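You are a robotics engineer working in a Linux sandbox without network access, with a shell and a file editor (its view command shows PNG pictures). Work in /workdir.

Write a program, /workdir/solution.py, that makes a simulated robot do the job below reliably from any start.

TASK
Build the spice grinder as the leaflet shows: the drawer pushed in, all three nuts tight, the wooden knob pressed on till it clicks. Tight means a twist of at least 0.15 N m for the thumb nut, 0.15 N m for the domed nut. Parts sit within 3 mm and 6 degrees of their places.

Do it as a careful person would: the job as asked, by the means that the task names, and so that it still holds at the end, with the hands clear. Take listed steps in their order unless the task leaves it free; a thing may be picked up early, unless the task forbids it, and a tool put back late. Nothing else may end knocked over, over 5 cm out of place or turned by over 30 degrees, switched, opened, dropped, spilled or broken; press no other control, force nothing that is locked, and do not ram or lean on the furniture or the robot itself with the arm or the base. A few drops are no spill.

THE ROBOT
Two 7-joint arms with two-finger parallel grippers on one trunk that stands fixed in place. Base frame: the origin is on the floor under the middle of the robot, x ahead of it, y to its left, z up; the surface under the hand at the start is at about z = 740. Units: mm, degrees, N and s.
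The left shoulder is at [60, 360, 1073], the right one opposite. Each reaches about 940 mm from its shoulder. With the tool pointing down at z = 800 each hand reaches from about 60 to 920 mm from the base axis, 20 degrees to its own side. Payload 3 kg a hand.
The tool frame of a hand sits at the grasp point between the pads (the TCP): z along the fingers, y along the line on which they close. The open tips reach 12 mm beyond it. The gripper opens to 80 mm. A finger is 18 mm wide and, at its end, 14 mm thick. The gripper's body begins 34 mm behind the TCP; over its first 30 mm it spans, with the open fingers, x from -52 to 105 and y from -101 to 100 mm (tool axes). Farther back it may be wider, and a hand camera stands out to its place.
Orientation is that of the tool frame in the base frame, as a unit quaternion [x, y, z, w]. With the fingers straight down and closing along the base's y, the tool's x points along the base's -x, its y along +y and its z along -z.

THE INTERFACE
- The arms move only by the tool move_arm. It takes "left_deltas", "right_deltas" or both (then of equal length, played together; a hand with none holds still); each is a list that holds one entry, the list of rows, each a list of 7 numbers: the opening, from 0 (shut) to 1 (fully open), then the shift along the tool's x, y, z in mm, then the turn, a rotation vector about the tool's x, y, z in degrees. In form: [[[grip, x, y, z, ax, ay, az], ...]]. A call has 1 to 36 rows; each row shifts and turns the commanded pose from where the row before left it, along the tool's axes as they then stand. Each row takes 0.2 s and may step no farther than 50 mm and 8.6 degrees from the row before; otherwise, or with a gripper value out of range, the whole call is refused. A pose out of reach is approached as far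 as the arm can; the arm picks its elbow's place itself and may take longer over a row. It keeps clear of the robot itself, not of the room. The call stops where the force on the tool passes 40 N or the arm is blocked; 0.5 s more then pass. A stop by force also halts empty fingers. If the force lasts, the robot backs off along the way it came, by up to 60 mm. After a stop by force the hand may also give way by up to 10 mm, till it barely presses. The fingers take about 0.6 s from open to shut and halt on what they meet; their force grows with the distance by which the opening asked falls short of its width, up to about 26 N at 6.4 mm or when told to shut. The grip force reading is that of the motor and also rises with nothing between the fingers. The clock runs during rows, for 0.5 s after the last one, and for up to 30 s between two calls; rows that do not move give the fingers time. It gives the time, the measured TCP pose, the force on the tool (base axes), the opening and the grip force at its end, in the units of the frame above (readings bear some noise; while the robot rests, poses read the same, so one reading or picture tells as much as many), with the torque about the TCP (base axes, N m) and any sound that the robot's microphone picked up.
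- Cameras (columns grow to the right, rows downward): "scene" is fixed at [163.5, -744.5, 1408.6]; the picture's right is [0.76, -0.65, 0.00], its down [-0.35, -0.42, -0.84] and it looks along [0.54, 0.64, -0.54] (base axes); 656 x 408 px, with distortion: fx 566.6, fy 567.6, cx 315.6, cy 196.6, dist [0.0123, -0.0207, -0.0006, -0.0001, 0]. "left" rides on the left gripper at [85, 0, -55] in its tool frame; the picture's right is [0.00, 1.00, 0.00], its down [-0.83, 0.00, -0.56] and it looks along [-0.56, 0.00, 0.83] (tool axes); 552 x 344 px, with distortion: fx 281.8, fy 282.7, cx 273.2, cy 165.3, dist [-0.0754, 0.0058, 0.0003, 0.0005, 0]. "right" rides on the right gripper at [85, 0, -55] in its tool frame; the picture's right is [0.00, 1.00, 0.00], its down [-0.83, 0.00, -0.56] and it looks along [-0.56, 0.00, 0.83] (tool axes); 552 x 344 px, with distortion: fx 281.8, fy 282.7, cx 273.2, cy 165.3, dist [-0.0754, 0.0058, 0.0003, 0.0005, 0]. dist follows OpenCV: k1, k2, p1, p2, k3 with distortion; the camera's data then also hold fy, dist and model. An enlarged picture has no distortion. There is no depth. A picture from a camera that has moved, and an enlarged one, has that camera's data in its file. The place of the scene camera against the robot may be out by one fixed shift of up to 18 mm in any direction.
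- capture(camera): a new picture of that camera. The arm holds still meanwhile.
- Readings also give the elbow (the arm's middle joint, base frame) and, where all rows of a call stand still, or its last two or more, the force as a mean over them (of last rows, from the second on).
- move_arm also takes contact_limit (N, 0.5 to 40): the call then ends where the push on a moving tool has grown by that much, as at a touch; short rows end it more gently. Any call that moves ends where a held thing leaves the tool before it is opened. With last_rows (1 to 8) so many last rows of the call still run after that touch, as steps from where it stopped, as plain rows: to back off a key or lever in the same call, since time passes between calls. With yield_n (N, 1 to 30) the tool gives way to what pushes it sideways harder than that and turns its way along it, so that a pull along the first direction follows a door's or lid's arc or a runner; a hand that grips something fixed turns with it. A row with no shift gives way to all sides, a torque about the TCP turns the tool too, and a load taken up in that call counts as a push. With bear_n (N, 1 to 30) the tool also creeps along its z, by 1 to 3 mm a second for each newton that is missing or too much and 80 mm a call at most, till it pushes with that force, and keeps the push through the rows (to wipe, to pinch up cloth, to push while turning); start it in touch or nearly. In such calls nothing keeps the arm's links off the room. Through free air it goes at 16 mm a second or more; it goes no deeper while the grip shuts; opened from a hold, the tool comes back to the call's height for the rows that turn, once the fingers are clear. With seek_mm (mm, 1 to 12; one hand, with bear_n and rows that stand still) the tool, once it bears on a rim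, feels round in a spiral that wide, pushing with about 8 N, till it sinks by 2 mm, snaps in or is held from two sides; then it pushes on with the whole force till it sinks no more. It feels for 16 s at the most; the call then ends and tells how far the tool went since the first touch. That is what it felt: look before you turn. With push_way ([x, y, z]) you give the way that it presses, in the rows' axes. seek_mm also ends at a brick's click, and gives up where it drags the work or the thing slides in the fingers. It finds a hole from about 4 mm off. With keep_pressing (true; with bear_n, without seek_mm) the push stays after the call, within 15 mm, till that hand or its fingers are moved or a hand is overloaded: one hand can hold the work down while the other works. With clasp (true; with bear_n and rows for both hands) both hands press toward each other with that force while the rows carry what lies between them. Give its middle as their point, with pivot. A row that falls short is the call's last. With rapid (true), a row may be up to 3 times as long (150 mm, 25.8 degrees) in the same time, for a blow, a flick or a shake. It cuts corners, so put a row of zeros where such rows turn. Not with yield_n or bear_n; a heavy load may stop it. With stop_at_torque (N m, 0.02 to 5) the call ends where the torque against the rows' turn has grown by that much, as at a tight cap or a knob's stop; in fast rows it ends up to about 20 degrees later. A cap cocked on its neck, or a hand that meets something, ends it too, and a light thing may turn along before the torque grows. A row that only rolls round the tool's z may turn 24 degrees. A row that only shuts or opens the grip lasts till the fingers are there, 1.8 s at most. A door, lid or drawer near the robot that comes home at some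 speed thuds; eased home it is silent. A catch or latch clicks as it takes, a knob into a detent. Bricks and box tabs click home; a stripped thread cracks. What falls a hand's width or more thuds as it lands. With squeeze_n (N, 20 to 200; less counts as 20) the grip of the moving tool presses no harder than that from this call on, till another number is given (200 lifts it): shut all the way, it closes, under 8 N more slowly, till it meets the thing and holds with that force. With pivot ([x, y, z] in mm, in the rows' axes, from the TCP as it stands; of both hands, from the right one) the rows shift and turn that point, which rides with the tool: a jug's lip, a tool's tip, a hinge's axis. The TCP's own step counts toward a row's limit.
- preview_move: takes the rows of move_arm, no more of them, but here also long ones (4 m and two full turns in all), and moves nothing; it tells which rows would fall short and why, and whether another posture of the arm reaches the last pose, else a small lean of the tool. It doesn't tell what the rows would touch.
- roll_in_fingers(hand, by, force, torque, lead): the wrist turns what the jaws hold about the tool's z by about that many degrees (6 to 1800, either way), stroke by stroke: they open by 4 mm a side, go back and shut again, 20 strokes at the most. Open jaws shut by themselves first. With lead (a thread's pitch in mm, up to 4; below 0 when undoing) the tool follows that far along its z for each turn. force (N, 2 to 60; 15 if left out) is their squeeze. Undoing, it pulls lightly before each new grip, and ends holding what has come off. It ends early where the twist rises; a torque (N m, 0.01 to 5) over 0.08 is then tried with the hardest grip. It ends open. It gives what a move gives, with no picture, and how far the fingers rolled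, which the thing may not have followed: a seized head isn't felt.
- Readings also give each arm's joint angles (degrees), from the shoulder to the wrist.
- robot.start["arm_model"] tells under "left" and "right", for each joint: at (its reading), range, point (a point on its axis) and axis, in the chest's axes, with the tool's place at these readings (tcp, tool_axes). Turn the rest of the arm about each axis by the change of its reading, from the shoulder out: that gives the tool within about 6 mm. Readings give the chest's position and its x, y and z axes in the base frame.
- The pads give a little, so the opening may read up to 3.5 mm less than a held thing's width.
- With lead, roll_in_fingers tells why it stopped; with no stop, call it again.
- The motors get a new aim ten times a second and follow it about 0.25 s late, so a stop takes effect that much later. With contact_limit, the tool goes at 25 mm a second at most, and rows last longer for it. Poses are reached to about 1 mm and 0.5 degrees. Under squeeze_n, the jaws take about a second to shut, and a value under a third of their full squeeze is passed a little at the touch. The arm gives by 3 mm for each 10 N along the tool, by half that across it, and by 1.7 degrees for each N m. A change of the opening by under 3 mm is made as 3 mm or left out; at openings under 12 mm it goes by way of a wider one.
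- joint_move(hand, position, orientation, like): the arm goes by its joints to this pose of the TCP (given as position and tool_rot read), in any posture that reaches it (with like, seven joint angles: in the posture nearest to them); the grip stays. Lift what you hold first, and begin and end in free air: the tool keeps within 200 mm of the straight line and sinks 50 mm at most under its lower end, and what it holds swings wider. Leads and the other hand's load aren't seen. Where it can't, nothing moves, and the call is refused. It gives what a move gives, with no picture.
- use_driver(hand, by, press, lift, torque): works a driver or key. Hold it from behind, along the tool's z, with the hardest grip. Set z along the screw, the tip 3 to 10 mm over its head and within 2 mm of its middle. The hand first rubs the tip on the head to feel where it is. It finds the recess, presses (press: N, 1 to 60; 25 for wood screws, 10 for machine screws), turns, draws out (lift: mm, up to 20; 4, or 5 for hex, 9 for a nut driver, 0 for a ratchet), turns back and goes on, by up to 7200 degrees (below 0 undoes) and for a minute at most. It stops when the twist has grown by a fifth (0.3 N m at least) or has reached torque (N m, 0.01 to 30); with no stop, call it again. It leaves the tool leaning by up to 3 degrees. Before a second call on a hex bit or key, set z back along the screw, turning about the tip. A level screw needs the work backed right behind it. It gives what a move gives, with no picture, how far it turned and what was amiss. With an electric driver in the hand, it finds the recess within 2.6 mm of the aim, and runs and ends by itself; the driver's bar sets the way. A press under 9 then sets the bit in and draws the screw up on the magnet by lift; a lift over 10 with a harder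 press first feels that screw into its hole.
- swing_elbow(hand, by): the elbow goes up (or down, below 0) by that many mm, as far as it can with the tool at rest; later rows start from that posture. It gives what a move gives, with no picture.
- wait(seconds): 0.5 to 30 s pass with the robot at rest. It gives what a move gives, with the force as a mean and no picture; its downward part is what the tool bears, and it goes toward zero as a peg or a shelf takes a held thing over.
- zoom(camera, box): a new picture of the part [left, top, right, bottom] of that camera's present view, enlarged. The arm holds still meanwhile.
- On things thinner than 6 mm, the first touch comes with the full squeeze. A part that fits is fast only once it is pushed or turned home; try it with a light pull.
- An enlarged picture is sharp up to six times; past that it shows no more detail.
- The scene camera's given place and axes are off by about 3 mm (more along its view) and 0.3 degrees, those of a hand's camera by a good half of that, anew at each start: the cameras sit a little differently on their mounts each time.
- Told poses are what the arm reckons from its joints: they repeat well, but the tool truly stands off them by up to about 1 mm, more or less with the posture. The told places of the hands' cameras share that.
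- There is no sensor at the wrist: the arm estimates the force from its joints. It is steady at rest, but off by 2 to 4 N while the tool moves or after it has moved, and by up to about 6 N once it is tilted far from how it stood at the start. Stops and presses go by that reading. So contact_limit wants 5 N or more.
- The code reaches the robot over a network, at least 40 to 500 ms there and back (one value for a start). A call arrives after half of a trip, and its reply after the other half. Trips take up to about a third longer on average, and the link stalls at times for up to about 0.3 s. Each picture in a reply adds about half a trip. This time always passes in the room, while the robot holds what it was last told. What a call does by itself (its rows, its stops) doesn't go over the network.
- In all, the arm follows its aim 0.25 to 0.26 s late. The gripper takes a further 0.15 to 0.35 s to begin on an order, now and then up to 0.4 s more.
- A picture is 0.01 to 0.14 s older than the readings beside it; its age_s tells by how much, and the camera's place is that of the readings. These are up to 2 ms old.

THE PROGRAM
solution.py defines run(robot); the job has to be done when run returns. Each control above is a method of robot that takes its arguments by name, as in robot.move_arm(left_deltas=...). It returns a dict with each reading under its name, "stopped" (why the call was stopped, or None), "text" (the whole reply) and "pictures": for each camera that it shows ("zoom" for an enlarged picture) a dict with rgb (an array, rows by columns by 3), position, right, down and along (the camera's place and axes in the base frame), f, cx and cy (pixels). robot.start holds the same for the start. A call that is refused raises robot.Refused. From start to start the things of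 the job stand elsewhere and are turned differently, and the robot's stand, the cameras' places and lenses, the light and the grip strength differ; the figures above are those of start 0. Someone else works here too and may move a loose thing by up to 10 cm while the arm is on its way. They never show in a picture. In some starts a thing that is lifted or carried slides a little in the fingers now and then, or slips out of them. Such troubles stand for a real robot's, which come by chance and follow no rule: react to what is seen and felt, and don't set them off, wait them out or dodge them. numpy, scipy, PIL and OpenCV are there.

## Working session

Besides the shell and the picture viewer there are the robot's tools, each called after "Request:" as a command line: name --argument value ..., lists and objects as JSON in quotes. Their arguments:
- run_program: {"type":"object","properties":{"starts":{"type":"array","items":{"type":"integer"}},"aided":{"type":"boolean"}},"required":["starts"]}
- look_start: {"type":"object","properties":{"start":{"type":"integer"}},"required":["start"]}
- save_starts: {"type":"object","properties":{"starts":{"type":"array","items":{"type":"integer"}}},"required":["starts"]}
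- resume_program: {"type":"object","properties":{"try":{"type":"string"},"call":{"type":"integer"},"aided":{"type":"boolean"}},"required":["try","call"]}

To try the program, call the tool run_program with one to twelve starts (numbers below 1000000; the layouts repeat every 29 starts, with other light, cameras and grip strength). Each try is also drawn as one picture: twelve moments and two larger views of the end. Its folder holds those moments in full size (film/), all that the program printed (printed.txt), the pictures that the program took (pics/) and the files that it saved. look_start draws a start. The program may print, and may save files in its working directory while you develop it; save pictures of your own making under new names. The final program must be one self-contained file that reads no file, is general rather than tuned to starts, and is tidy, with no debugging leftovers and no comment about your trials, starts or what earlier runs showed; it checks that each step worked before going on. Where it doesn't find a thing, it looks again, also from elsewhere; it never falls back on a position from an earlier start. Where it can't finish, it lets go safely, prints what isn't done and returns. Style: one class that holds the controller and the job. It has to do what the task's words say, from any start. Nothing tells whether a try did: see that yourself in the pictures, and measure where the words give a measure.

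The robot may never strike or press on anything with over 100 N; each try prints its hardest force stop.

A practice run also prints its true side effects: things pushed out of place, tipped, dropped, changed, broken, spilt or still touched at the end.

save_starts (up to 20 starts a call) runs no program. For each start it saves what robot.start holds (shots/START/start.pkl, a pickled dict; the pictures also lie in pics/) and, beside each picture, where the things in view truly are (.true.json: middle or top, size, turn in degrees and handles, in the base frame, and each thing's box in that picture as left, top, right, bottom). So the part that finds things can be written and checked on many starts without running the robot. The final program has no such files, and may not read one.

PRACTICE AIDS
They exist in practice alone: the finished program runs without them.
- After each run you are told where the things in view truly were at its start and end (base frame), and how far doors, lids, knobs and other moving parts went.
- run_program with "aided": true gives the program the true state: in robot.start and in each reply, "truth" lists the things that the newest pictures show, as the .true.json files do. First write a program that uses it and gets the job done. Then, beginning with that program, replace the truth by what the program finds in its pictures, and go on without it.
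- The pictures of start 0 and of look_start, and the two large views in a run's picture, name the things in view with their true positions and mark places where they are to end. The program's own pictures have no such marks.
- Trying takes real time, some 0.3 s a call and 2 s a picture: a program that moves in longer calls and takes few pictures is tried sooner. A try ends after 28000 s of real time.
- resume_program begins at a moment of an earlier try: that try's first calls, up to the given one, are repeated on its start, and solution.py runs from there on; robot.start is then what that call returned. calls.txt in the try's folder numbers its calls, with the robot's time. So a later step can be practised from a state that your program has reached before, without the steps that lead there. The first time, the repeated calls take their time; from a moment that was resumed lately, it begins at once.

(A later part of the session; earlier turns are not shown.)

```bash
cd /workdir; wc -l src/*; cat src/70_job.py
```

```text
   209 src/10_geometry.py
    87 src/20_parts.py
   146 src/25_holds.py
   119 src/30_edges.py
   164 src/40_search.py
   161 src/50_arm.py
   458 src/60_robot.py
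   714 src/70_job.py
  2058 total
    def check_neighbours(self, name, view):
        """Stop if something that should show near a part is gone from its place."""
        for other in self.loose:
            if norm(self.loose[other][:2, 3] - self.loose[name][:2, 3]) < 170:
                solids = placed(SOLIDS[other], self.loose[other])
                colour = main_colour(solids)
                points = np.vstack([surface_points(s, 2) for s in solids if s["colour"] == colour])
                votes = colour_votes([view], colour, points, self.solids())
                if len(votes) > 0.15 * len(points) and votes.mean() < 0.15:
                    raise RuntimeError(f"the {other} has been moved")

    # ------------------------------------------------------------ taking and putting down

    def pick(self, name, hand, way):
        self.make_way(hand, *HANDS)
        self.opening[hand] = way["opening"]
        before = self.loose[name] @ way["taken"] @ shift(z=-45)
        self.travel(hand, at_height(before, HIGH))
        self.check_neighbours(name, self.look(hand))
        if not self.move(hand, before):
            raise RuntimeError(f"the hand met something over the {name}")
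        self.relocate(name, self.look_at(hand, name))
        grasp = self.loose[name] @ way["taken"]
        self.close_in(hand, grasp)
        self.set_opening(hand, 0)
        if abs(self.gap(hand) - way["width"]) > min(4.0, way["width"] / 2):
            self.set_opening(hand, way["opening"])
            self.withdraw(hand, 45)
            raise RuntimeError(f"the fingers missed the {name}")
        self.load = dict(hand=hand, name=name, grasp=way["grasp"], width=way["width"])
        if name != "case":
            self.move(hand, raised(self.tool(hand), 18), step=6)

    def let_go(self):
        """Open the fingers and draw them back; returns where the part was left."""
        hand, name = self.load["hand"], self.load["name"]
        pose = self.pose_of(name)
        self.set_opening(hand, self.gap(hand) + 9)
        self.load, self.loose[name] = None, pose
        self.withdraw(hand, 45)
        return pose

    def put_down(self, goal):
        """Set the part in hand on the table; one that is not upright may roll or topple."""
        hand, name = self.load["hand"], self.load["name"]
        self.travel(hand, raised(goal, 18) @ self.load["grasp"], floor=0)
        depth = 2 if self.check_load() else 18
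        self.settle(hand, raised(goal, 12) @ self.load["grasp"])
        tips = lowest(finger_solids(self.gap(hand) + 9), [goal @ self.load["grasp"]])[0]
        self.move(hand, raised(goal, max(-depth, 0.5 - tips)) @ self.load["grasp"], step=3, contact_limit=6)
        left = self.let_go()
        if not is_tipped(goal):
            self.loose[name] = on_table(*left[:2, 3], yaw_of(left))
        elif not self.inspect(name):
            raise RuntimeError(f"the {name} has rolled away")

    def slide_case(self, goal):
        """The case is too heavy to hang from its rim, so it is drawn over the table."""
        hand = self.load["hand"]
        grasp = self.load["grasp"] = inv(self.loose["case"]) @ self.tool(hand)
        path = [raised(pose, 2) @ grasp for pose in table_path(self.loose["case"], goal, 6, 2.5)]
        arrived = self.follow(hand, path + [raised(path[-1], -2)])
        self.let_go()
        self.check_case(hand, slewed=True)
        if not arrived:
            raise RuntimeError("the case was held up on its way")

    # ------------------------------------------------------------ thinking ahead

    def kept_free(self, case, lane):
        """The room that is needed to bring the case to a pose, and to work on it there."""
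        rooms = placed([CASE_ROOM, *DRAWER_ROOM] if lane else [CASE_ROOM], case)
        return rooms + [room for pose in table_path(self.loose["case"], case, 25, 12)
                        for room in placed([SLIDING_ROOM], pose)]

    def free_places(self, name, case, lying=False):
        """Spots where a part is handy and in no one's way, each as poses with their costs."""
        own, points = cloud(name), self.points(name)
        middle = (own[:, :2].min(axis=0) + own[:, :2].max(axis=0)) / 2
        radius = norm(own[:, :2] - middle, axis=1).max()
        if lying:
            radius = max(radius, np.ptp(own[:, 2]) / 2) + 15
        spots = np.array([(x, y, TABLE_Z + np.ptp(own[:, 2]))
                          for x in range(440, 741, 20) for y in range(-440, 441, 20)])
        gaps = [cKDTree(points[points[:, 2] > TABLE_Z + z, :2]).query(spots[:, :2])[0] - margin
                for z, margin in ((-5, 25), (35, 45))]
        gaps += [distance_to(room, carry(inv(room["frame"]), spots))
                 for room in self.kept_free(case, "drawer" not in self.fitted)]
        free = np.min(gaps, axis=0) - radius
        costs = (norm(spots - self.pose_of(name)[:3, 3], axis=1) / 80 + np.abs(spots[:, 1]) / 200
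                 + np.maximum(0, 35 - free) / 6)
        yaws = (-45, 0, 45, 135, 180, 225)
        if is_round(name) or name == "drawer":
            yaws = range(0, 360, 30) if is_round(name) else range(-135, -44, 30)
        chosen = []
        for k in np.argsort(costs):
            if free[k] > 0 and all(norm(spots[k] - spots[other]) > 60 for other in chosen):
                chosen.append(k)
        return [[(on_table(*spots[k, :2], yaw) @ shift(*-middle), costs[k]) for yaw in yaws]
                for k in chosen]

    def covered(self, name):
        """Whether another part lies on a part; where the crank overlaps one, it is the crank."""
        lifted = raised(self.loose[name], 7)
        points = self.points(name, *self.fitted, "case")
        return name != "crank" and clearances(SOLIDS[name], [lifted], points)[0] < -0.5

    def neighbour(self, name):
        """The nearest small part beside a given one."""
        own = cKDTree(carry(self.loose[name], cloud(name)))
        gaps = {other: own.query(carry(pose, cloud(other)))[0].min()
                for other, pose in self.loose.items() if other in SEATS and other != name}
        if min(gaps.values(), default=np.inf) > 90:
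            raise RuntimeError(f"the {name} is out of reach")
        return min(gaps, key=gaps.get)

    @contextlib.contextmanager
    def imagined(self):
        """Moves that are thought out in here leave the known places as they were."""
        saved = dict(self.loose), dict(self.fitted)
        try:
            yield
        finally:
            self.loose, self.fitted = saved

    def seats(self, name):
        """The poses in the case's frame in which a part may be fitted."""
        if name == "crank":
            return self.crank_seats()
        seat = levelled(self.fitted["crank"] @ shift(THROW, 0, 8)) if name == "knob" else SEATS[name][0]
        if name == "drawer":
            return [seat @ shift(y=-48)]
        return [seat @ turn(z=yaw) for yaw in range(0, 360, 15 if is_round(name) else 180)]

    def plan_fitting(self, name):
        return self.plan(name, [(self.loose["case"] @ seat, 0) for seat in self.seats(name)], True)

    def places_aside(self, name, case):
        return [place for spot in self.free_places(name, case)[:8] for place in spot]

    def places_to_fit_from(self, name, case):
        places = []
        for spot in self.free_places(name, case):
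            for group in [spot] if is_round(name) else [[place] for place in spot]:
                with self.imagined():
                    self.loose[name] = group[0][0]
                    places += group if self.plan_fitting(name) else []
            if len(places) >= 5 * len(spot):
                break
        return places

    def places_to_lie(self, name, case):
        """Places where a part that cannot be stood up at once lies better than it does."""
        places, pose = [], self.pose_of(name)
        tilts = [tilt for tilt in TILTS[name] if 0 < tilt < min(tilt_of(pose) + 10, 100)]
        spin = np.degrees(np.arctan2(-pose[2, 1], -pose[2, 0]))
        for spot, tilt in itertools.product(self.free_places(name, case, True)[:5], tilts):
            for place, cost in spot:
                head = carry(place, (120, 0, 0)) - case[:3, 3]
                goal = centred(name, place @ resting(name, tilt) @ turn(z=-spin), place[:3, 3])
                places.append((goal, cost + tilt / 10 + max(0, 230 - norm(head)) / 8))
        return places

    def think_move(self, name, places, case, may_clear=True):
        """Moves that bring a part to one of places(name, case), after what hems it in."""
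        moves = []
        for _ in range(3 if may_clear else 1):
            choice = self.plan(name, places(name, case), False)
            if not choice and is_round(name) and is_tipped(self.loose[name]):
                choice = self.plan(name, self.places_to_lie(name, case), False)
            if choice:
                self.loose[name] = choice[2]
                return moves + [(name, *choice)]
            if may_clear:
                moves += self.think_move(self.neighbour(name), self.places_aside, case, False)
        raise RuntimeError(f"the {name} cannot be taken")

    def think_slide(self, station):
        """Moves that bring the case to a station, changing the hold where one won't do."""
        path, moves = [self.loose["case"], *table_path(self.loose["case"], station, 25, 8)], []
        while len(path) > 1:
            points, options = self.points("case"), []
            for _, takers in self.takers("case", holds("case", path[0], False)):
                for cost, hand, way in takers:
                    costs = self.strain(hand, [p @ way["taken"] for p in path], way["opening"], points)
                    count = np.argmax(np.append(costs, np.inf))
                    options.append((cost + costs[:count].max(initial=0) - 30 * count, count, hand, way))
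            _, count, hand, way = min(options, key=lambda option: option[0], default=[0] * 4)
            if count < 2 or len(moves) > 2:
                raise RuntimeError("the case cannot be brought there")
            path = path[count - 1:]
            self.loose["case"] = path[0]
            moves.append(("case", hand, way, path[0]))
        return moves

    def think_fitting(self, name):
        """The moves that make a part ready to be fitted, and the plan for fitting it."""
        moves = []
        for _ in range(4):
            choice = self.plan_fitting(name)
            if choice:
                return moves, choice
            moves += self.think_move(name, self.places_to_fit_from, self.loose["case"])
        raise RuntimeError(f"no hold was found for the {name}")

    def carry_out(self, moves):
        """Make moves, up to one whose outcome calls for a new plan."""
        for name, hand, way, goal in moves:
            self.pick(name, hand, way)
            (self.slide_case if name == "case" else self.put_down)(goal)
            if is_tipped(goal):
                return

    def make_ready(self, name):
        """Bring a part to where it can be fitted from; returns the hand, hold and seat for that."""
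        for _ in range(6):
            with self.imagined():
                moves, (hand, way, goal) = self.think_fitting(name)
            if not moves:
                return hand, way, inv(self.loose["case"]) @ goal
            self.carry_out(moves)
        raise RuntimeError(f"the {name} cannot be made ready")

    def take(self, name):
        """Pick a part up in a hold that can fit it; returns the seat that it is to go to."""
        hand, way, seat = self.make_ready(name)
        self.pick(name, hand, way)
        return seat

    def in_the_way(self, case):
        """The things that would hinder bringing the case to a pose, or the work there."""
        names, slack = [], 7 * (case is self.loose["case"])
        for lane, group in ((False, {"drawer"}), (True, self.loose.keys() - {"case", "drawer"})):
            points = {name: carry(self.loose[name], cloud(name)[::9]) for name in group}
            owners = np.repeat(list(points), [len(own) for own in points.values()])
            points = np.vstack(list(points.values()))
            for room in self.kept_free(case, lane):
                names += owners[inside(room, carry(inv(room["frame"]), points), slack)].tolist()
        return sorted(set(names))

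    def stations(self):
        """Poses for the case, handiest first, each with the parts that lie in its way."""
        now = self.loose["case"]
        poses = [on_table(x, y, yaw) for x, y, yaw in itertools.product(
            range(560, 701, 20), range(-80, 101, 20), range(-195, 16, 15))]
        if 550 < now[0, 3] < 710 and abs(now[1, 3]) < 110 and now[1, 0] < 0.4:
            poses.append(now)
        options = []
        for pose in poses:
            names = self.in_the_way(pose)
            if not {"leaflet", "rest"} & set(names):
                cost = (7 * len(names) + 10 * (pose is not now) + norm(pose[:2, 3] - now[:2, 3]) / 80
                        + norm(pose[:2, 3] - (610, 0)) / 20 + abs(wrap(yaw_of(pose) + 90)) / 100
                        + abs(wrap(yaw_of(pose) - yaw_of(now))) / 60)
                options.append((cost, pose, names))
        tried = []
        for _, pose, names in sorted(options, key=lambda option: option[0]):
            if all(norm((inv(pose) @ other - np.eye(4)) @ (0, 80, 0, 1)) > 35 for other in tried):
                tried.append(pose)
                yield pose, names

    def rehearse(self):
        """Think the building through; returns the first part that could not be fitted."""
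        for name, (seat, _) in SEATS.items():
            try:
                self.think_fitting(name)
            except RuntimeError:
                return name
            self.fitted[name] = seat
            del self.loose[name]
        return None

    def think_station(self):
        """Moves that bring the case where the hands can work, and parts where they can get them."""
        for station, first in itertools.islice(self.stations(), 40):
            while len(set(first)) == len(first):
                with self.imagined():
                    try:
                        moves = [move for name in first
                                 for move in self.think_move(name, self.places_aside, station)]
                        if station is not self.loose["case"]:
                            moves += self.think_slide(station)
                    except RuntimeError:
                        break
                    first.append(self.rehearse())
                if first[-1] is None:
                    return moves
        raise RuntimeError("there is no room to work on the case")

    # ------------------------------------------------------------ the steps

    def station_case(self):
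        for _ in range(8):
            moves = self.think_station()
< truncated lines 305-425 >
...  (hand, way, _), seat = self.make_ready("drawer"), SEATS["drawer"][0]
        self.make_way(hand, *HANDS)
        self.travel(hand, self.loose["case"] @ seat @ shift(0, 20, 150) @ way["grasp"])
        self.check_case(hand)
        self.pick("drawer", hand, way)
        self.travel(hand, self.loose["case"] @ seat @ shift(0, -122, 10) @ self.load["grasp"], floor=0)
        for side, rise in ((0, 0), (0, 0), (1, 0), (-1, 0), (0, 1), (0, -1)):
            self.check_hold()
            goal = self.loose["case"] @ seat @ shift(side, 0, 1.2 + rise)
            self.settle(hand, goal @ shift(y=-112) @ self.load["grasp"])
            self.move(hand, goal @ shift(y=-39) @ self.load["grasp"], step=4, contact_limit=6)
            if (inv(goal) @ self.pose_of("drawer"))[1, 3] > -60:
                self.let_go()
                self.fitted["drawer"] = inv(self.loose["case"]) @ self.loose.pop("drawer")
                return
            self.move(hand, goal @ shift(y=-114) @ self.load["grasp"], step=5)
        raise RuntimeError("the drawer does not go in")

    def reach_for(self, name, poses, opening, hands=HANDS, twist=0, back=45):
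        """Bring the handiest hand before one of some poses given in a fitted part's frame."""
        frame, points, options = levelled(self.pose_of(name)), self.points(name), []
        for hand in hands:
            costs = self.strain(hand, [frame @ pose for pose in poses], opening, points, twist)
            way = norm(self.tool(hand)[:3, 3] - frame[:3, 3]) / 100
            options.append((costs.min() + way, hand, np.argmin(costs)))
        cost, hand, best = min(options)
        if cost == np.inf:
            raise RuntimeError(f"the {name} is out of reach")
        self.make_way(hand, *hands)
        self.opening[hand] = 80.0 if opening == 0 else opening
        self.travel(hand, frame @ poses[best] @ shift(z=-back), floor=0)
        self.sighted(hand, name)
        self.opening[hand] = opening
        return hand, levelled(self.pose_of(name)) @ poses[best]

    def close_in(self, hand, pose):
        """Go the last stretch to a pose along the tool, feeling for anything in the way."""
        self.settle(hand, pose @ shift(z=-38))
        if not self.move(hand, pose, step=5, contact_limit=10):
            self.withdraw(hand, 45)
            raise RuntimeError(f"the {hand} hand met something")
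        self.settle(hand, pose)

    def push_drawer(self):
        seat, touch = SEATS["drawer"][0], shift(0, -72, 30) @ turn(z=90) @ DOWN
        hand, before = self.reach_for("drawer", [shift(y=-18) @ touch], 0, back=140)
        home = self.loose["case"] @ seat @ touch
        self.move(hand, raised(before, 38))
        self.close_in(hand, before)
        self.move(hand, home @ shift(x=-6), step=3, contact_limit=8)
        self.fitted["drawer"] = seat @ shift(y=min(0, -(inv(home) @ self.tool(hand))[0, 3]))
        self.move(hand, self.tool(hand) @ shift(x=12), step=6)
        self.opening[hand] = 80.0
        self.travel(hand, home @ shift(-40, 0, -140), floor=0)
        if not (self.sighted(hand, "drawer") and self.seated("drawer", seat)):
            raise RuntimeError("the drawer is not home")

    def touch(self, name, point):
        """Set shut fingers on a point of a fitted part; returns the hand."""
        poses = [shift(*point) @ turn(z=a) @ DOWN @ shift(z=-15) for a in range(0, 360, 15)]
        hand, over = self.reach_for(name, poses, 0)
        self.stay(hand)
        self.move(hand, over @ shift(z=-3), step=10)
        self.settle(hand, over)
        self.move(hand, over @ shift(z=15), step=2, contact_limit=6)
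        return hand

    def stand_off(self, hand, name):
        """Lift shut fingers off a part; tells whether it is seen then."""
        self.withdraw(hand, 50)
        self.set_opening(hand, 80)
        return self.sighted(hand, name)

    def press_bridge(self):
        """The bridge may wedge on its posts: bear on its ends in turn, the higher one first."""
        seat, bridge = SEATS["bridge"][0], self.fitted["bridge"]
        for side in np.array([1, -1] * 3) * (1 if bridge[2, 0] > 0 else -1):
            if carry(self.fitted["bridge"], [(-60, 0, 0), (60, 0, 0)])[:, 2].max() < seat[2, 3] + 2:
                break
            hand = self.touch("bridge", (38 * side, 0, 8))
            self.bear_down(hand, [self.tool(hand)] * 6, 12)
            self.stand_off(hand, "bridge")
        if abs(self.fitted["bridge"][2, 3] - seat[2, 3]) > 2.5:
            raise RuntimeError("the bridge does not come down")
        self.fitted["bridge"] = seat

    def reach_round(self, name, hands=HANDS, twist=0):
        """Put an open hand round a round part that is on the grinder; returns the hand."""
        height, width, _ = ROUND_HOLDS[name]
        poses = [shift(z=height + 2) @ turn(z=a) @ DOWN for a in range(0, 360, 15)]
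        hand, grasp = self.reach_for(name, poses, width + 12, hands, twist)
        self.close_in(hand, grasp)
        return hand

    def unwind(self, hand, room):
        """Roll the tool until the arm's last joint has some room to both of its ends."""
        low, high = self.arms[hand]["range"][6]
        for _ in range(3):
            wrist = self.reading[hand + "_joint angles"][6]
            angle = np.clip(wrist, low + room, high - room) - wrist
            if abs(angle) > 10:
                self.move(hand, self.tool(hand) @ turn(z=angle * wrist_sense(self.arms[hand])))

    def roll(self, hand, degrees):
        """Spin a nut down lightly, until the twist rises or it has gone so far."""
        reply = dict(stopped=None)
        while degrees > 60 and not reply["stopped"]:
            reply = self.call("roll_in_fingers", hand=hand, by=min(degrees, 1800), force=15,
                              torque=0.2, lead=1.0)
            degrees -= max(reply["fingers rolled"], 300)
        self.opening[hand] = self.gap(hand)
        self.unwind(hand, 85)

    def wring(self, hand):
        """Turn a nut with the hardest grip. It is tight once its corners push the jaws apart."""
        middle, opening = self.tool(hand), self.opening[hand]
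        for _ in range(4):
            self.move(hand, middle @ turn(z=-45))
            self.set_opening(hand, 0)
            gaps = []
            for angle in range(-37, 46, 9):
                self.move(hand, middle @ turn(z=angle))
                gaps.append(self.gap(hand))
            self.set_opening(hand, opening)
            if np.max(gaps - np.minimum.accumulate(gaps)) > 0.55:
                break
        self.move(hand, middle)
        return np.max(gaps - np.minimum.accumulate(gaps)) > 0.55

    def tighten(self, name, hands=HANDS, turns=None):
        """Turn a nut tight, or just run it down by some turns."""
        hand, tight = self.reach_round(name, hands, twist=50), False
        for _ in range(1 if turns else 4):
            self.roll(hand, 360 * (turns or 9))
            tight = not turns and self.wring(hand)
            if tight:
                break
        self.withdraw(hand, 45)
        self.fitted[name] = shift(z=SEATS[name][0][2, 3] - self.fitted[name][2, 3]) @ self.fitted[name]
        seen = self.sighted(hand, name)
        if not turns and not (tight and seen and self.seated(name, SEATS[name][0])):
            raise RuntimeError(f"the {name} is not tight")

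    def crank_seats(self):
        """Seats in which one hand can hold the crank still while the other turns its nut."""
        case, points, options = self.loose["case"], self.points("crank"), []
        nut = [case @ shift(z=180) @ turn(z=a) @ DOWN for a in range(0, 360, 60)]
        for holder, turner, side in (("left", "right", 1), ("right", "left", -1)):
            yaws = np.arange(100, 171, 10)
            seats = [SEATS["crank"][0] @ turn(z=side * yaw - yaw_of(case)) for yaw in yaws]
            costs = self.strain(holder, [case @ seat @ CRANK_FORK for seat in seats], 30, points)
            costs += self.strain(turner, nut, 36, points).min() + np.abs(yaws - 130) / 10
            options += [(cost, seat) for cost, seat in zip(costs, seats) if cost < np.inf]
        return [seat for _, seat in sorted(options, key=lambda option: option[0])[:4]]

    def fit_crank(self):
        """Put the crank on the shaft, and twist it until it sinks over the square."""
        seat = self.take("crank")
        hand = self.load["hand"]
        goal = self.lower("crank", seat, 11.5)
        for angles in (range(0, 50, 2), range(48, -50, -2), range(-48, 1, 2)):
            start = self.tool(hand) @ turn(z=-angles[0])
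            self.bear_down(hand, [start @ turn(z=angle) for angle in angles], 5)
        if self.pose_of("crank")[2, 3] > goal[2, 3] + 3.5:
            raise RuntimeError("the crank does not sink over the square")
        self.leave("crank", seat, 8)

    def tighten_domed_nut(self):
        """One hand keeps the crank from turning while the other turns the nut."""
        holder = HANDS[int(self.pose_of("crank")[1, 0] < 0)]
        turner, = set(HANDS) - {holder}
        self.stand_by(*HANDS)
        fork = shift(z=SEATS["crank"][0][2, 3] - self.fitted["crank"][2, 3]) @ CRANK_FORK
        self.close_in(*self.reach_for("crank", [fork], 40, [holder]))
        self.set_opening(holder, 20)
        self.tighten("domed nut", [turner])
        self.fitted["crank"] = SEATS["crank"][0] @ turn(z=yaw_of(self.fitted["crank"]))
        self.stand_by(turner)
        self.set_opening(holder, 40)
        self.withdraw(holder, 60)
        self.stand_by(holder)

    def swing_crank(self, tolerance):
        """By its nut, turn the shaft until the crank points as the leaflet shows, and right it."""
        for _ in range(6):
            hand = self.reach_round("domed nut", twist=min(70, abs(yaw_of(self.fitted["crank"])) + 10))
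            opening, tool, swung = self.opening[hand], self.tool(hand), 0.0
            upright = shift(*(self.loose["case"] @ shift(-2) - tool)[:2, 3]) @ tool
            self.set_opening(hand, 0)
            for _ in range(3):
                angle = np.clip(swung - yaw_of(self.fitted["crank"]), -70, 70) - swung
                swung += angle
                self.move(hand, upright @ turn(z=-swung))
                self.fitted["crank"] = turn(z=angle) @ self.fitted["crank"]
                if not self.sighted(hand, "crank") or abs(yaw_of(self.fitted["crank"])) < tolerance / 2:
                    break
            self.set_opening(hand, opening)
            self.withdraw(hand, 45)
            if self.sighted(hand, "crank") and abs(yaw_of(self.fitted["crank"])) < tolerance:
                return
        raise RuntimeError("the crank does not point the right way")

    def fit_knob(self):
        self.clicked = False
        self.fit_part("knob", 3)

    def press_knob(self):
        """Bear on the knob with shut fingers, harder and harder until it clicks."""
        hand = self.touch("knob", (0, 0, 37))
        for force in (14, 22, 30):
            if not self.clicked:
                self.bear_down(hand, [self.tool(hand)] * 8, force)
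        if not self.clicked:
            self.move(hand, self.tool(hand) @ shift(z=18), step=0.6)
        if not (self.stand_off(hand, "crank") and self.sighted(hand, "knob") and self.clicked
                and self.seated("knob", self.seats("knob")[0], 4)):
            raise RuntimeError("the knob has not clicked on")

    def steps(self):
        step = functools.partial
        first, second = "first thumb nut", "second thumb nut"
        return [
            ("find", self.survey),
            ("case", self.station_case),
            ("drawer", self.fit_drawer),
            ("push", self.push_drawer),
            *[(name, step(self.fit_part, name)) for name in ("ring", "shaft", "hopper")],
            ("bridge", step(self.fit_part, "bridge", 3)),
            ("seat bridge", self.press_bridge),
            (first, step(self.fit_part, first, 6)),
            ("run down", step(self.tighten, first, turns=5.4)),
            (second, step(self.fit_part, second, 6)),
            ("tighten second", step(self.tighten, second)),
            ("tighten first", step(self.tighten, first)),
            *[(name, step(self.fit_part, name)) for name in ("bushing", "collar")],
            ("crank", self.fit_crank),
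            ("domed nut", step(self.fit_part, "domed nut", 6)),
            ("tighten domed", self.tighten_domed_nut),
            ("swing", step(self.swing_crank, 5)),
            ("knob", self.fit_knob),
            ("press", self.press_knob),
            ("swing back", step(self.swing_crank, 0.9)),
        ]

    def clear_hands(self):
        """After trouble: draw both hands back, with what they hold."""
        for hand in sorted(HANDS, key=lambda h: -self.tool(h)[2, 3]):
            if self.carried(hand):
                self.move(hand, raised(self.tool(hand), 10), step=5)
                continue
            if self.tool(hand)[2, 3] < HIGH - 20:
                self.set_opening(hand, min(80, max(self.gap(hand), self.opening[hand]) + 9))
                self.withdraw(hand, 45)
            self.unwind(hand, 25)
            self.opening[hand] = 80.0
            if self.contorted(hand) and self.move(hand, at_height(self.tool(hand), HIGH + 90)):
                self.straighten(hand)

    def free_hands(self):
        """Draw the hands back, and put down what is still in one of them."""
        self.clear_hands()
        if self.load:
            hand, name, grasp = (self.load[key] for key in ("hand", "name", "grasp"))
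            places = self.places_aside(name, self.loose["case"])
            if is_round(name) and is_tipped(self.pose_of(name)):
                places += self.places_to_lie(name, self.loose["case"])
            if not places:
                raise RuntimeError(f"there is no room for the {name}")
            costs = self.strain(hand, [raised(place, 4) @ grasp for place, _ in places],
                                self.gap(hand) + 9, self.points(name)) + [cost for _, cost in places]
            self.stand_by(*set(HANDS) - {hand})
            self.put_down(places[np.argmin(costs)][0])

    def recover(self):
        self.free_hands()
        self.survey()

    def attempt(self, label, step):
        for tries in range(8):
            try:
                if tries:
                    self.recover()
                step()
                return True
            except (RuntimeError, self.robot.Refused) as trouble:
                print(f"{label}: {trouble}")
        return False

    def build(self):
        steps = self.steps()
        while steps and self.attempt(*steps[0]):
            del steps[0]
        for finish in (self.free_hands, *(functools.partial(self.stand_by, hand) for hand in HANDS)):
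            with contextlib.suppress(RuntimeError, self.robot.Refused):
                finish()
        print("Not done: " + ", ".join(label for label, _ in steps) if steps else "The grinder is built.")


def run(robot):
    GrinderBuilder(robot).build()
```

```bash
cd /workdir; cat src/60_robot.py
```

```text
# ---------------------------------------------------------------- the robot and the job

CAMERA_MOUNT = shift(85, 0, -55) @ turn(y=-34.21) @ turn(z=90)
STANDBY = {"left": shift(450, 520, 1160) @ DOWN, "right": shift(450, -520, 1160) @ DOWN}
# Rounds of looks over the table: x, lean, y of the left hand, y of the right hand.
SURVEYS = (
    ((480, 20, 380, -60), (690, 0, 380, -60), (690, 0, 120, -330), (480, 20, 120, -330)),
    ((420, 15, 20, -450), (740, 10, 220, -250), (740, 10, 480, -150), (420, 15, 480, 20)),
)
SEARCH_ORDER = ("leaflet", "case", "drawer", "hopper", "bridge", "rest", "crank", "ring", "knob",
                "collar", "bushing", "first thumb nut", "second thumb nut", "domed nut", "shaft")
# In the case's frame: room to work round it, to slide it, and to bring the drawer.
CASE_ROOM = block(None, 110, 102, (-5, 300))
SLIDING_ROOM = block(None, 88, 80, (-5, 300))
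DRAWER_ROOM = (block(None, (-58, 80), (-222, 0), (11, 300)),
               block(None, (-115, 160), (-290, 0), (70, 300)))
# The fingers that stop the crank straddle its far end; that hand lies below the other one.
CRANK_FORK = shift(THROW + 1, 0, -3) @ turn(z=180) @ DOWN @ turn(y=-75)
HIGH = TABLE_Z + 235
SURROUNDINGS = list(itertools.product((-18, 18), (-18, 18), (-25, 8)))
PECKS = ((0, 0), (1.5, 0), (-1.5, 0), (0, 1.3), (0, -1.3), (3, 0), (-3, 0))


class GrinderBuilder:
    """Drives both arms and builds the grinder. A step that fails raises RuntimeError."""

    def __init__(self, robot):
        self.robot = robot
        self.reading = dict(robot.start)
        self.arms = {hand: arm_model(robot.start, hand) for hand in HANDS}
        self.opening = dict.fromkeys(HANDS, 80.0)
        self.lens = {}
        self.camera_fix = {}
        self.table_colour = {}
        self.loose = {}
        self.fitted = {}
        self.load = None
        self.clicked = False

    # ------------------------------------------------------------ moving

    def call(self, control, **arguments):
        reply = getattr(self.robot, control)(**arguments)
        self.reading.update(reply)
        self.clicked |= bool(re.search("heard:.*(snap|click)", reply["text"]))
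        return reply

    def tool(self, hand):
        pose = shift(*self.reading[hand + "_position"])
        pose[:3, :3] = Rotation.from_quat(self.reading[hand + "_tool_rot"]).as_matrix()
        return pose

    def gap(self, hand):
        return self.reading[hand + "_finger_gap"]

    def rows(self, hand, poses):
        steps = [inv(a) @ b for a, b in zip([self.tool(hand)] + poses, poses)]
        return [[self.opening[hand] / 80, *map(float, step[:3, 3]), *map(float, rotation_of(step))]
                for step in steps]

    def follow(self, hand, poses, **options):
        """Move through poses; tells whether the hand got there without a stop."""
        for first in range(0, len(poses), 36):
            chunk = poses[first:first + 36]
            stopped = self.call("move_arm", **{hand + "_deltas": [self.rows(hand, chunk)]}, **options)["stopped"]
            if self.carried(hand) and not self.opening[hand]:
                self.check_grip(stopped)
            if stopped or not options and norm((self.tool(hand) - chunk[-1])[:3, 3]) > 12:
                return False
        return True

    def move(self, hand, pose, step=40.0, **options):
        return self.follow(hand, between(self.tool(hand), pose, step), **options)

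    def stay(self, hand, rows=1, **options):
        return self.follow(hand, [self.tool(hand)] * rows, **options)

    def set_opening(self, hand, opening):
        self.opening[hand] = float(opening)
        self.stay(hand)

    def settle(self, hand, pose):
        """Repeat a short move until the measured pose is the one asked for."""
        for _ in range(4):
            error = inv(self.tool(hand)) @ pose
            if max(norm(error[:2, 3]), abs(error[2, 3]) / 2, norm(rotation_of(error))) < 0.55:
                break
            self.move(hand, pose)

    def withdraw(self, hand, distance):
        self.move(hand, self.tool(hand) @ shift(z=-distance), step=15)

    # ------------------------------------------------------------ where things are

    def pose_of(self, name):
        if self.load and self.load["name"] == name:
            return self.tool(self.load["hand"]) @ inv(self.load["grasp"])
        return self.pose_of("case") @ self.fitted[name] if name in self.fitted else self.loose[name]

    def names(self, *without):
        return [name for name in [*self.loose, *self.fitted] if name not in without]

    def body(self, name):
        """A thing's solids in its own frame; the case's include what has been fitted to it."""
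        parts = self.fitted.items() if name == "case" else ()
        return SOLIDS[name] + [s for part, pose in parts for s in placed(SOLIDS[part], pose)]

    def solids(self, *without):
        return [s for name in self.names(*without) for s in placed(SOLIDS[name], self.pose_of(name))]

    def points(self, *without):
        return np.vstack([carry(self.pose_of(name), cloud(name)) for name in self.names(*without)])

    def obstacles(self):
        return self.points(self.load and self.load["name"]) if self.loose else np.zeros((0, 3))

    def carried(self, hand):
        """The solids of what a hand holds, in its tool frame."""
        if self.load and self.load["hand"] == hand:
            return placed(SOLIDS[self.load["name"]], inv(self.load["grasp"]))
        return []

    # ------------------------------------------------------------ paths

    def courses(self, hand, goal, floor, margin):
        """Ways over the table to above the goal, the best first. A load is kept low."""
        start, load = self.tool(hand), self.carried(hand)
        solids = PALM + finger_solids(self.gap(hand) if load else 80)
        shape = np.vstack([surface_points(s, 14) for s in solids] + [surface_points(s, 6) for s in load])
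        heights = height_map(self.obstacles(), margin)
        first, last = at_height(start, 0), at_height(goal, 0)
        vias = [[(560, np.clip((start[1, 3] + goal[1, 3]) / 2, -350, 350), 0)], []]
        if load:
            vias += [[carry(turn(z=angle), (radius, 0, 0)) + place[:3, 3]] for angle in range(0, 360, 45)
                     for radius, place in ((150, last), (170, (first + last) / 2))]
        else:
            floor = max(floor, min(start[2, 3], goal[2, 3]))
        options = []
        for via, long_way in itertools.product(vias, (False, True)):
            poses = [first] + between(first, last, 20 if load else 30, long_way, via)
            needed = np.maximum(clear_heights(heights, shape, poses), floor)
            needed = ndimage.maximum_filter1d(needed, 3)
            needed = ndimage.grey_closing(needed, 5) if load else np.minimum(
                np.maximum.accumulate(needed), np.maximum.accumulate(needed[::-1])[::-1])
            risk = len(poses) + (needed - needed.min()).sum() / 30 + 99 * long_way
            if load:
                places = np.array(poses)[:, :3, 3]
                over_case = np.abs(carry(inv(self.loose["case"]), places)[:, :2]).max(axis=1) < 75
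                near_edge = (places[:, 0] < 390) | (np.abs(places[:, 1]) > 480)
                risk += 6 * np.count_nonzero(over_case | near_edge)
            options.append((risk, [at_height(pose, z) for pose, z in zip(poses, needed)]))
        return [course for _, course in sorted(options, key=lambda option: option[0])]

    def route(self, hand, goal, floor):
        """A path up, across and down to the goal that is in reach and clear of things."""
        start, load, points = self.tool(hand), self.carried(hand), self.obstacles()
        closing = PALM + finger_solids(self.gap(hand) if load else self.opening[hand])
        for margin in (14, 4):
            for extra, course in itertools.product((0, 40, 90), self.courses(hand, goal, floor, margin)):
                stops = [raised(pose, extra) for pose in course]
                stops[0] = at_height(start, max(start[2, 3], stops[0][2, 3]))
                stops[-1] = at_height(goal, max(goal[2, 3], stops[-1][2, 3]))
                legs = [between(a, b, 25 if load else 45) for a, b in zip([start] + stops, stops + [goal])
                        if not np.allclose(a, b, atol=0.01)]
                path = [pose for leg in legs for pose in leg] or [goal]
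                joints, room = solve_arm(self.arms[hand], path)
                away = [norm(pose[:2, 3] - start[:2, 3]) > 1 for pose in path[:-1]] + [True]
                if (room[away].min() > 1 and np.abs(np.diff(joints, axis=0)).max(initial=0) < 60
                        and forearm_clearance(self.arms[hand], joints[away], points).min() > 0
                        and clearances(closing, between(stops[-1], goal, 15), points).min() > 1):
                    return path
        raise RuntimeError(f"there is no free path for the {hand} hand")

    def travel(self, hand, goal, floor=HIGH):
        if not self.follow(hand, self.route(hand, goal, floor)):
            raise RuntimeError(f"the {hand} hand was stopped on its way")

    def contorted(self, hand):
        """Whether an arm has drifted far from the posture that the plans reckon with."""
        joints = solve_arm(self.arms[hand], [self.tool(hand)])[0]
        elbow = arm_posture(self.arms[hand], joints)[2][3, 0]
        return (norm(elbow - self.reading[hand + "_elbow"]) > 110
                or np.abs(joints[0] - self.reading[hand + "_joint angles"]).max() > 80)

    def stand_by(self, *hands):
        """Take hands out of the way, and give their arms their easy posture back."""
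        for hand in hands:
            pose = STANDBY[hand]
            if norm(self.tool(hand)[:3, 3] - pose[:3, 3]) > 20:
                self.travel(hand, pose)
            if self.contorted(hand):
                self.straighten(hand)

    def straighten(self, hand):
        pose = STANDBY[hand]
        self.call("joint_move", hand=hand, position=pose[:3, 3].tolist(),
                  orientation=Rotation.from_matrix(pose[:3, :3]).as_quat().tolist(),
                  like=solve_arm(self.arms[hand], [pose])[0][0].tolist())

    def make_way(self, hand, *idle):
        """Get ready to work with one hand."""
        self.stand_by(*[other for other in idle if other != hand])
        if self.contorted(hand):
            self.stand_by(hand)

    def strain(self, hand, poses, opening, points, twist=0):
        """How awkward each tool pose is to get into along the tool; infinite where it can't be."""
        fingers, costs = finger_solids(opening), np.full(len(poses), np.inf)
        changes = [np.eye(4), shift(z=-45)] + [turn(z=twist * k / 2) for k in (-2, -1, 1, 2) if twist]
        joints, room = solve_arm(self.arms[hand], [pose @ change for change in changes for pose in poses])
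        room = room.reshape(-1, len(poses)).min(axis=0)
        good = np.flatnonzero((room > 4) & (lowest(fingers, poses) > 0.8))
        if len(good):
            poses = np.array(poses)[good]
            bulk = np.min([clearances(swept(PALM, 45), poses, points), lowest(PALM, poses),
                           forearm_clearance(self.arms[hand], joints[good], points)], axis=0)
            tips = clearances(swept(fingers, 45), poses, points)
            cost = (np.maximum(0, 15 - bulk) ** 2 / 12 + np.maximum(0, 8 - tips) ** 2 / 6
                    + np.maximum(0, 25 - room[good]) / 3 + [abs(heading_of(p)) / 90 for p in poses])
            costs[good] = np.where((bulk > 3.5) & (tips > 1.0), cost, np.inf)
        return costs

    def takers(self, name, ways):
        """The (cost, hand, hold) in which a part can be taken, roughly from the easiest on."""
        pose, points = self.pose_of(name), self.points(name)
        for level in sorted({way["cost"] // 4 for way in ways}):
            options = []
            for hand, side in zip(HANDS, (pose[1, 3], -pose[1, 3])):
                for opening in {way["opening"] for way in ways} if side > -190 else ():
                    alike = [w for w in ways if (w["opening"], w["cost"] // 4) == (opening, level)]
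                    costs = self.strain(hand, [pose @ w["taken"] for w in alike], opening, points) if alike else ()
                    options += [(cost + way["cost"] - min(side, 100) / 40, hand, way)
                                for cost, way in zip(costs, alike) if cost < np.inf]
            yield level * 4, sorted(options, key=lambda option: option[0])[:16]

    def plan(self, name, goals, for_fitting):
        """The best hand, hold and goal for taking a part to one of the goals, or None."""
        if not goals or self.covered(name):
            return None
        pose, points = self.pose_of(name), self.points(name)
        known, twist = {}, 50 * (for_fitting and name == "crank")
        changes = [np.eye(4)] + [shift(x=85)] * (for_fitting and name == "drawer")
        best, choice, least = np.inf, None, min(extra for _, extra in goals)
        for level, options in self.takers(name, holds(name, pose, for_fitting)):
            for cost, hand, way in options:
                if cost + least + 1 >= best:
                    break
                targets = [goal @ way["grasp"] for goal, _ in goals]
                drops = np.clip(1.5 - lowest(finger_solids(0), targets), 0, 6) * is_tipped(pose)
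                targets = [raised(target, drop) for target, drop in zip(targets, drops)]
                keys = [(hand, *np.round(target[:3], 2).flat) for target in targets]
                fresh = [k for k, key in enumerate(keys) if key not in known]
                if fresh:
                    costs = sum(self.strain(hand, [targets[k] @ change for k in fresh],
                                            way["width"] + 9, points, twist) for change in changes)
                    known.update(zip([keys[k] for k in fresh], costs))
                for (goal, extra), key, target, drop in zip(goals, keys, targets, drops):
                    swing = abs(wrap(heading_of(target) - heading_of(pose @ way["grasp"])))
                    total = cost + extra + known[key] + swing / 120 + drop
                    if total < best:
                        best, choice = total, (hand, way, goal)
            if best < level + least + 6:
                break
        return choice

    # ------------------------------------------------------------ seeing

    def view_of(self, hand, picture):
        camera = shift(*picture["position"])
        axes = np.transpose([picture["right"], picture["down"], picture["along"]])
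        camera[:3, :3] = Rotation.from_matrix(axes).as_matrix()
        tool = self.tool(hand)
        return dict(rgb=np.ascontiguousarray(picture["rgb"], np.uint8), told=inv(tool) @ camera,
                    camera=tool @ self.camera_fix.get(hand, CAMERA_MOUNT), tool=tool, hand=hand,
                    fx=picture["f"], fy=picture.get("fy", picture["f"]), cx=picture["cx"],
                    cy=picture["cy"], dist=picture.get("dist", [0.0] * 5),
                    table=self.table_colour.get(hand),
                    hands=placed(finger_solids(self.gap(hand)), tool))

    def look(self, hand, around=None):
        """A view from a hand's camera; enlarged round some points, if they are given."""
        if around is None:
            self.lens[hand] = self.call("capture", camera=hand)["pictures"][hand]
            return self.view_of(hand, self.lens[hand])
        whole = self.view_of(hand, self.lens[hand])
        size = np.array(whole["rgb"].shape[1::-1])
        pixels = np.clip(project(whole, around)[0], 0, size)
        half = size / 2 * np.clip(((np.ptp(pixels, axis=0) + 36) / size).max(), 1 / 5, 1)
        middle = np.clip((pixels.min(axis=0) + pixels.max(axis=0)) / 2, half, size - half)
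        box = [int(value) for value in (*(middle - half), *(middle + half))]
        return self.view_of(hand, self.call("zoom", camera=hand, box=box)["pictures"]["zoom"])

    def look_at(self, hand, name):
        return self.look(hand, carry(self.pose_of(name), cloud(name)))

    def calibrate(self, views):
        """Find how each camera truly sits, from the open fingers in its views."""
        for hand in HANDS:
            own = [view for view in views if view["hand"] == hand]
            in_tool = [dict(view, camera=CAMERA_MOUNT, hands=[]) for view in own]
            offset, found = fit_pose(OPEN_PADS, np.eye(4), in_tool, [], (3, 3, 3, 0.01, 0.01, 0.01), 9)
            if found < 0.4:
                raise RuntimeError(f"the {hand} camera does not show its fingers")
            self.camera_fix[hand], self.table_colour[hand] = inv(offset) @ CAMERA_MOUNT, table_colour(own)
            for view in own:
                view.update(camera=view["tool"] @ self.camera_fix[hand], table=self.table_colour[hand])

    def sweep(self, stations):
        """Views of the table from both hands."""
        views = []
        for number, (x, lean, *sides) in enumerate(stations):
            goals = {hand: shift(x, y, 1020) @ DOWN @ turn(y=lean) for hand, y in zip(HANDS, sides)}
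            if number == 0:
                for hand in sorted(HANDS, key=lambda h: -abs(goals[h][1, 3])):
                    self.travel(hand, goals[hand], floor=1020)
            else:
                rows = {hand: self.rows(hand, between(self.tool(hand), goals[hand])) for hand in HANDS}
                count = max(map(len, rows.values())) + 1
                self.call("move_arm", **{
                    hand + "_deltas": [own + [own[0][:1] + [0.0] * 6] * (count - len(own))]
                    for hand, own in rows.items()})
            for hand in HANDS:
                views.append(self.look(hand))
                views[-1]["hands"] += placed(self.carried(hand), self.tool(hand))
        return views

    def match(self, name, pose, views, known):
        """A thing's pose refined from a guess, and how well the views bear it out."""
        solids, spread = self.body(name), (3, 3, 1, 0.5, 0.5, 10 if is_tipped(pose) else 4)
        pose, edges = fit_pose(solids, pose, views, known, spread, 8)
        colours = colour_share(solids, pose, views, known)
        return grounded(name, pose), (2 * edges + colours) * (min(edges, colours) > 0.27)

    def search(self, name, views, known, wall, ways):
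        """The pose of a thing on the table, or None if nothing in the views is like it."""
        allowed = GRID[..., 0] < wall - (70 if name == "leaflet" else 20)
        best, choice, layer = 0.0, None, layer_maker(views, known)
        for lie, yaws in ways:
            for score, guess in candidates(layer, self.body(name), lie, yaws, allowed, 3):
                pose, likeness = self.match(name, guess, views, known) if score > 0.27 else (None, 0)
                if likeness and score + likeness > best:
                    best, choice = score + likeness, pose
        return choice

    def inspect(self, name):
        """Look closely from two sides at a part that may lie any way; tells whether it is there."""
        points = carry(self.loose[name], cloud(name))
        middle = (points.min(axis=0) + points.max(axis=0)) / 2
        hand, others, views = HANDS[int(middle[1] < 0)], self.solids(name), []
        poses = [shift(*middle[:2], HIGH) @ turn(z=heading) @ DOWN @ shift(x=ahead)
                 for heading in range(-60, 61, 30) for ahead in (40, 150)]
        poses = [pose for pose, room in zip(poses, solve_arm(self.arms[hand], poses)[1])
                 if room > 8 and not hidden(middle[None], (pose @ CAMERA_MOUNT)[:3, 3], others)[0]]
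        if poses:
            self.make_way(hand, *HANDS)
            for pose in (poses[0], poses[-1]):
                self.travel(hand, pose)
                views.append(self.look(hand, middle + 1.3 * (points - middle)))
            guesses = [centred(name, on_table(0, 0, yaw) @ lie, middle)
                       for lie, yaws in lies(name) for yaw in yaws] if is_round(name) else []
            for spread, starts in (((3, 3, 1, 1, 1, 8), [self.loose[name], *guesses]), ((1, 1, 2, 5, 5, 2), ())):
                pose = self.measure(name, views, spread, 8, starts, enough=1)
                if pose is None:
                    return False
                self.loose[name] = grounded(name, pose)
        return True

    def survey(self):
        """Find everything that lies on the table, from further places where need be."""
        missing = [name for name in SEARCH_ORDER if name not in self.fitted
                   and not (self.load and self.load["name"] == name)]
        views, known = [], []
        for stations in SURVEYS:
            any_way = bool(self.loose)
            views += self.sweep(stations)
            if len(self.camera_fix) < len(HANDS):
                self.calibrate(views)
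            wall = wall_distance(views)
            for name in [name for name in missing if name in self.loose]:
                guess = grounded(name, self.loose[name])
                pose, likeness = self.match(name, guess, views, self.solids(name, *self.fitted))
                if likeness:
                    self.loose[name] = pose
                    known += placed(self.body(name), pose)
                    missing.remove(name)
            for name in list(missing):
                pose = self.search(name, views, known, wall, lies(name)[:None if any_way else 1])
                if pose is None:
                    continue
                if name == "case":
                    pose = self.facing(pose, views)
                self.loose[name] = pose
                if any_way and name in SEATS and not self.inspect(name):
                    del self.loose[name]
                    continue
                known += placed(self.body(name), self.loose[name])
                missing.remove(name)
            if not missing:
                return
        raise RuntimeError("not found: " + ", ".join(missing))

    def facing(self, case, views):
        """The case's pose, turned so that its opening is on the side where it shows dark."""
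        if "drawer" in self.fitted:
            return case @ turn(z=180 * (case[:2, 0] @ self.loose["case"][:2, 0] < 0))
        face = np.array([(x, -58.3, z) for x in range(-35, 36, 5) for z in range(20, 52, 5)])
        closed = [dict(solid, holes=()) for solid in placed(SOLIDS["case"], case)]
        for stations in (SURVEYS[1], None):
            darkness = [colour_votes(views, "black", points, closed).sum()
                        - colour_votes(views, "dark wood", points, closed).sum()
                        for points in (carry(case, face), carry(case @ turn(z=180), face))]
            if abs(darkness[0] - darkness[1]) > 0.4 * len(face) or stations is None:
                return case @ turn(z=180 * np.argmax(darkness))
            views = views + self.sweep(stations)

    def measure(self, name, views, spread, reach, guesses=(), axes=np.eye(4), least=0.33, enough=0.62):
        """The pose of a part near one of the guesses, or None if it is not seen.

        At least a share of its edges must be found; once enough are, further guesses are left untried.
        """
        others, pose, edges = self.solids(name), None, -1.0
        for guess in guesses or [self.pose_of(name)]:
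            fit = fit_pose(SOLIDS[name], guess, views, others, spread, reach, axes)
            if fit[1] > edges + 0.02:
                pose, edges = fit
            if edges > enough:
                break
        colours = colour_share(SOLIDS[name], pose, views, others)
        return pose if edges > least and edges + colours > 0.7 else None

    def relocate(self, name, view):
        """Measure a part on the table anew; it may lie flat or be propped up."""
        spread = (3, 3, 0.8, 0.3, 0.3, 5 if is_tipped(self.loose[name]) else 2)
        if name == "crank":
            spread = (3, 3, 2, 4, 4, 2)
        guesses = [shift(x, y) @ self.loose[name] for x, y in itertools.product((0, -8, 8), repeat=2)]
        pose = self.measure(name, [view], spread, 7, guesses, enough=0.5)
        if pose is None:
            raise RuntimeError(f"the {name} is not where it was")
        self.loose[name] = grounded(name, pose)

    def check_grip(self, stopped):
        if "left the tool" in str(stopped) or self.gap(self.load["hand"]) < self.load["width"] / 2:
            name, self.load = self.load["name"], None
            if name != "case":
                del self.loose[name]
            raise RuntimeError(f"the {name} slipped out of the fingers")

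    def check_load(self):
        """Measure how the part lies in the fingers; tells whether it is still held well."""
        hand, name = self.load["hand"], self.load["name"]
        view, tool = self.look_at(hand, name), self.tool(hand)
        guesses = [tool @ shift(z=slide) @ inv(self.load["grasp"]) for slide in (0, 6, 12, -6)]
        pose = self.measure(name, [view], (2, 0.2, 2, 0.7, 4, 0.7), 7, guesses, tool, least=0.41)
        if pose is not None:
            self.load["grasp"] = inv(pose) @ tool
        return pose is not None and abs(self.gap(hand) - self.load["width"]) < 3
```

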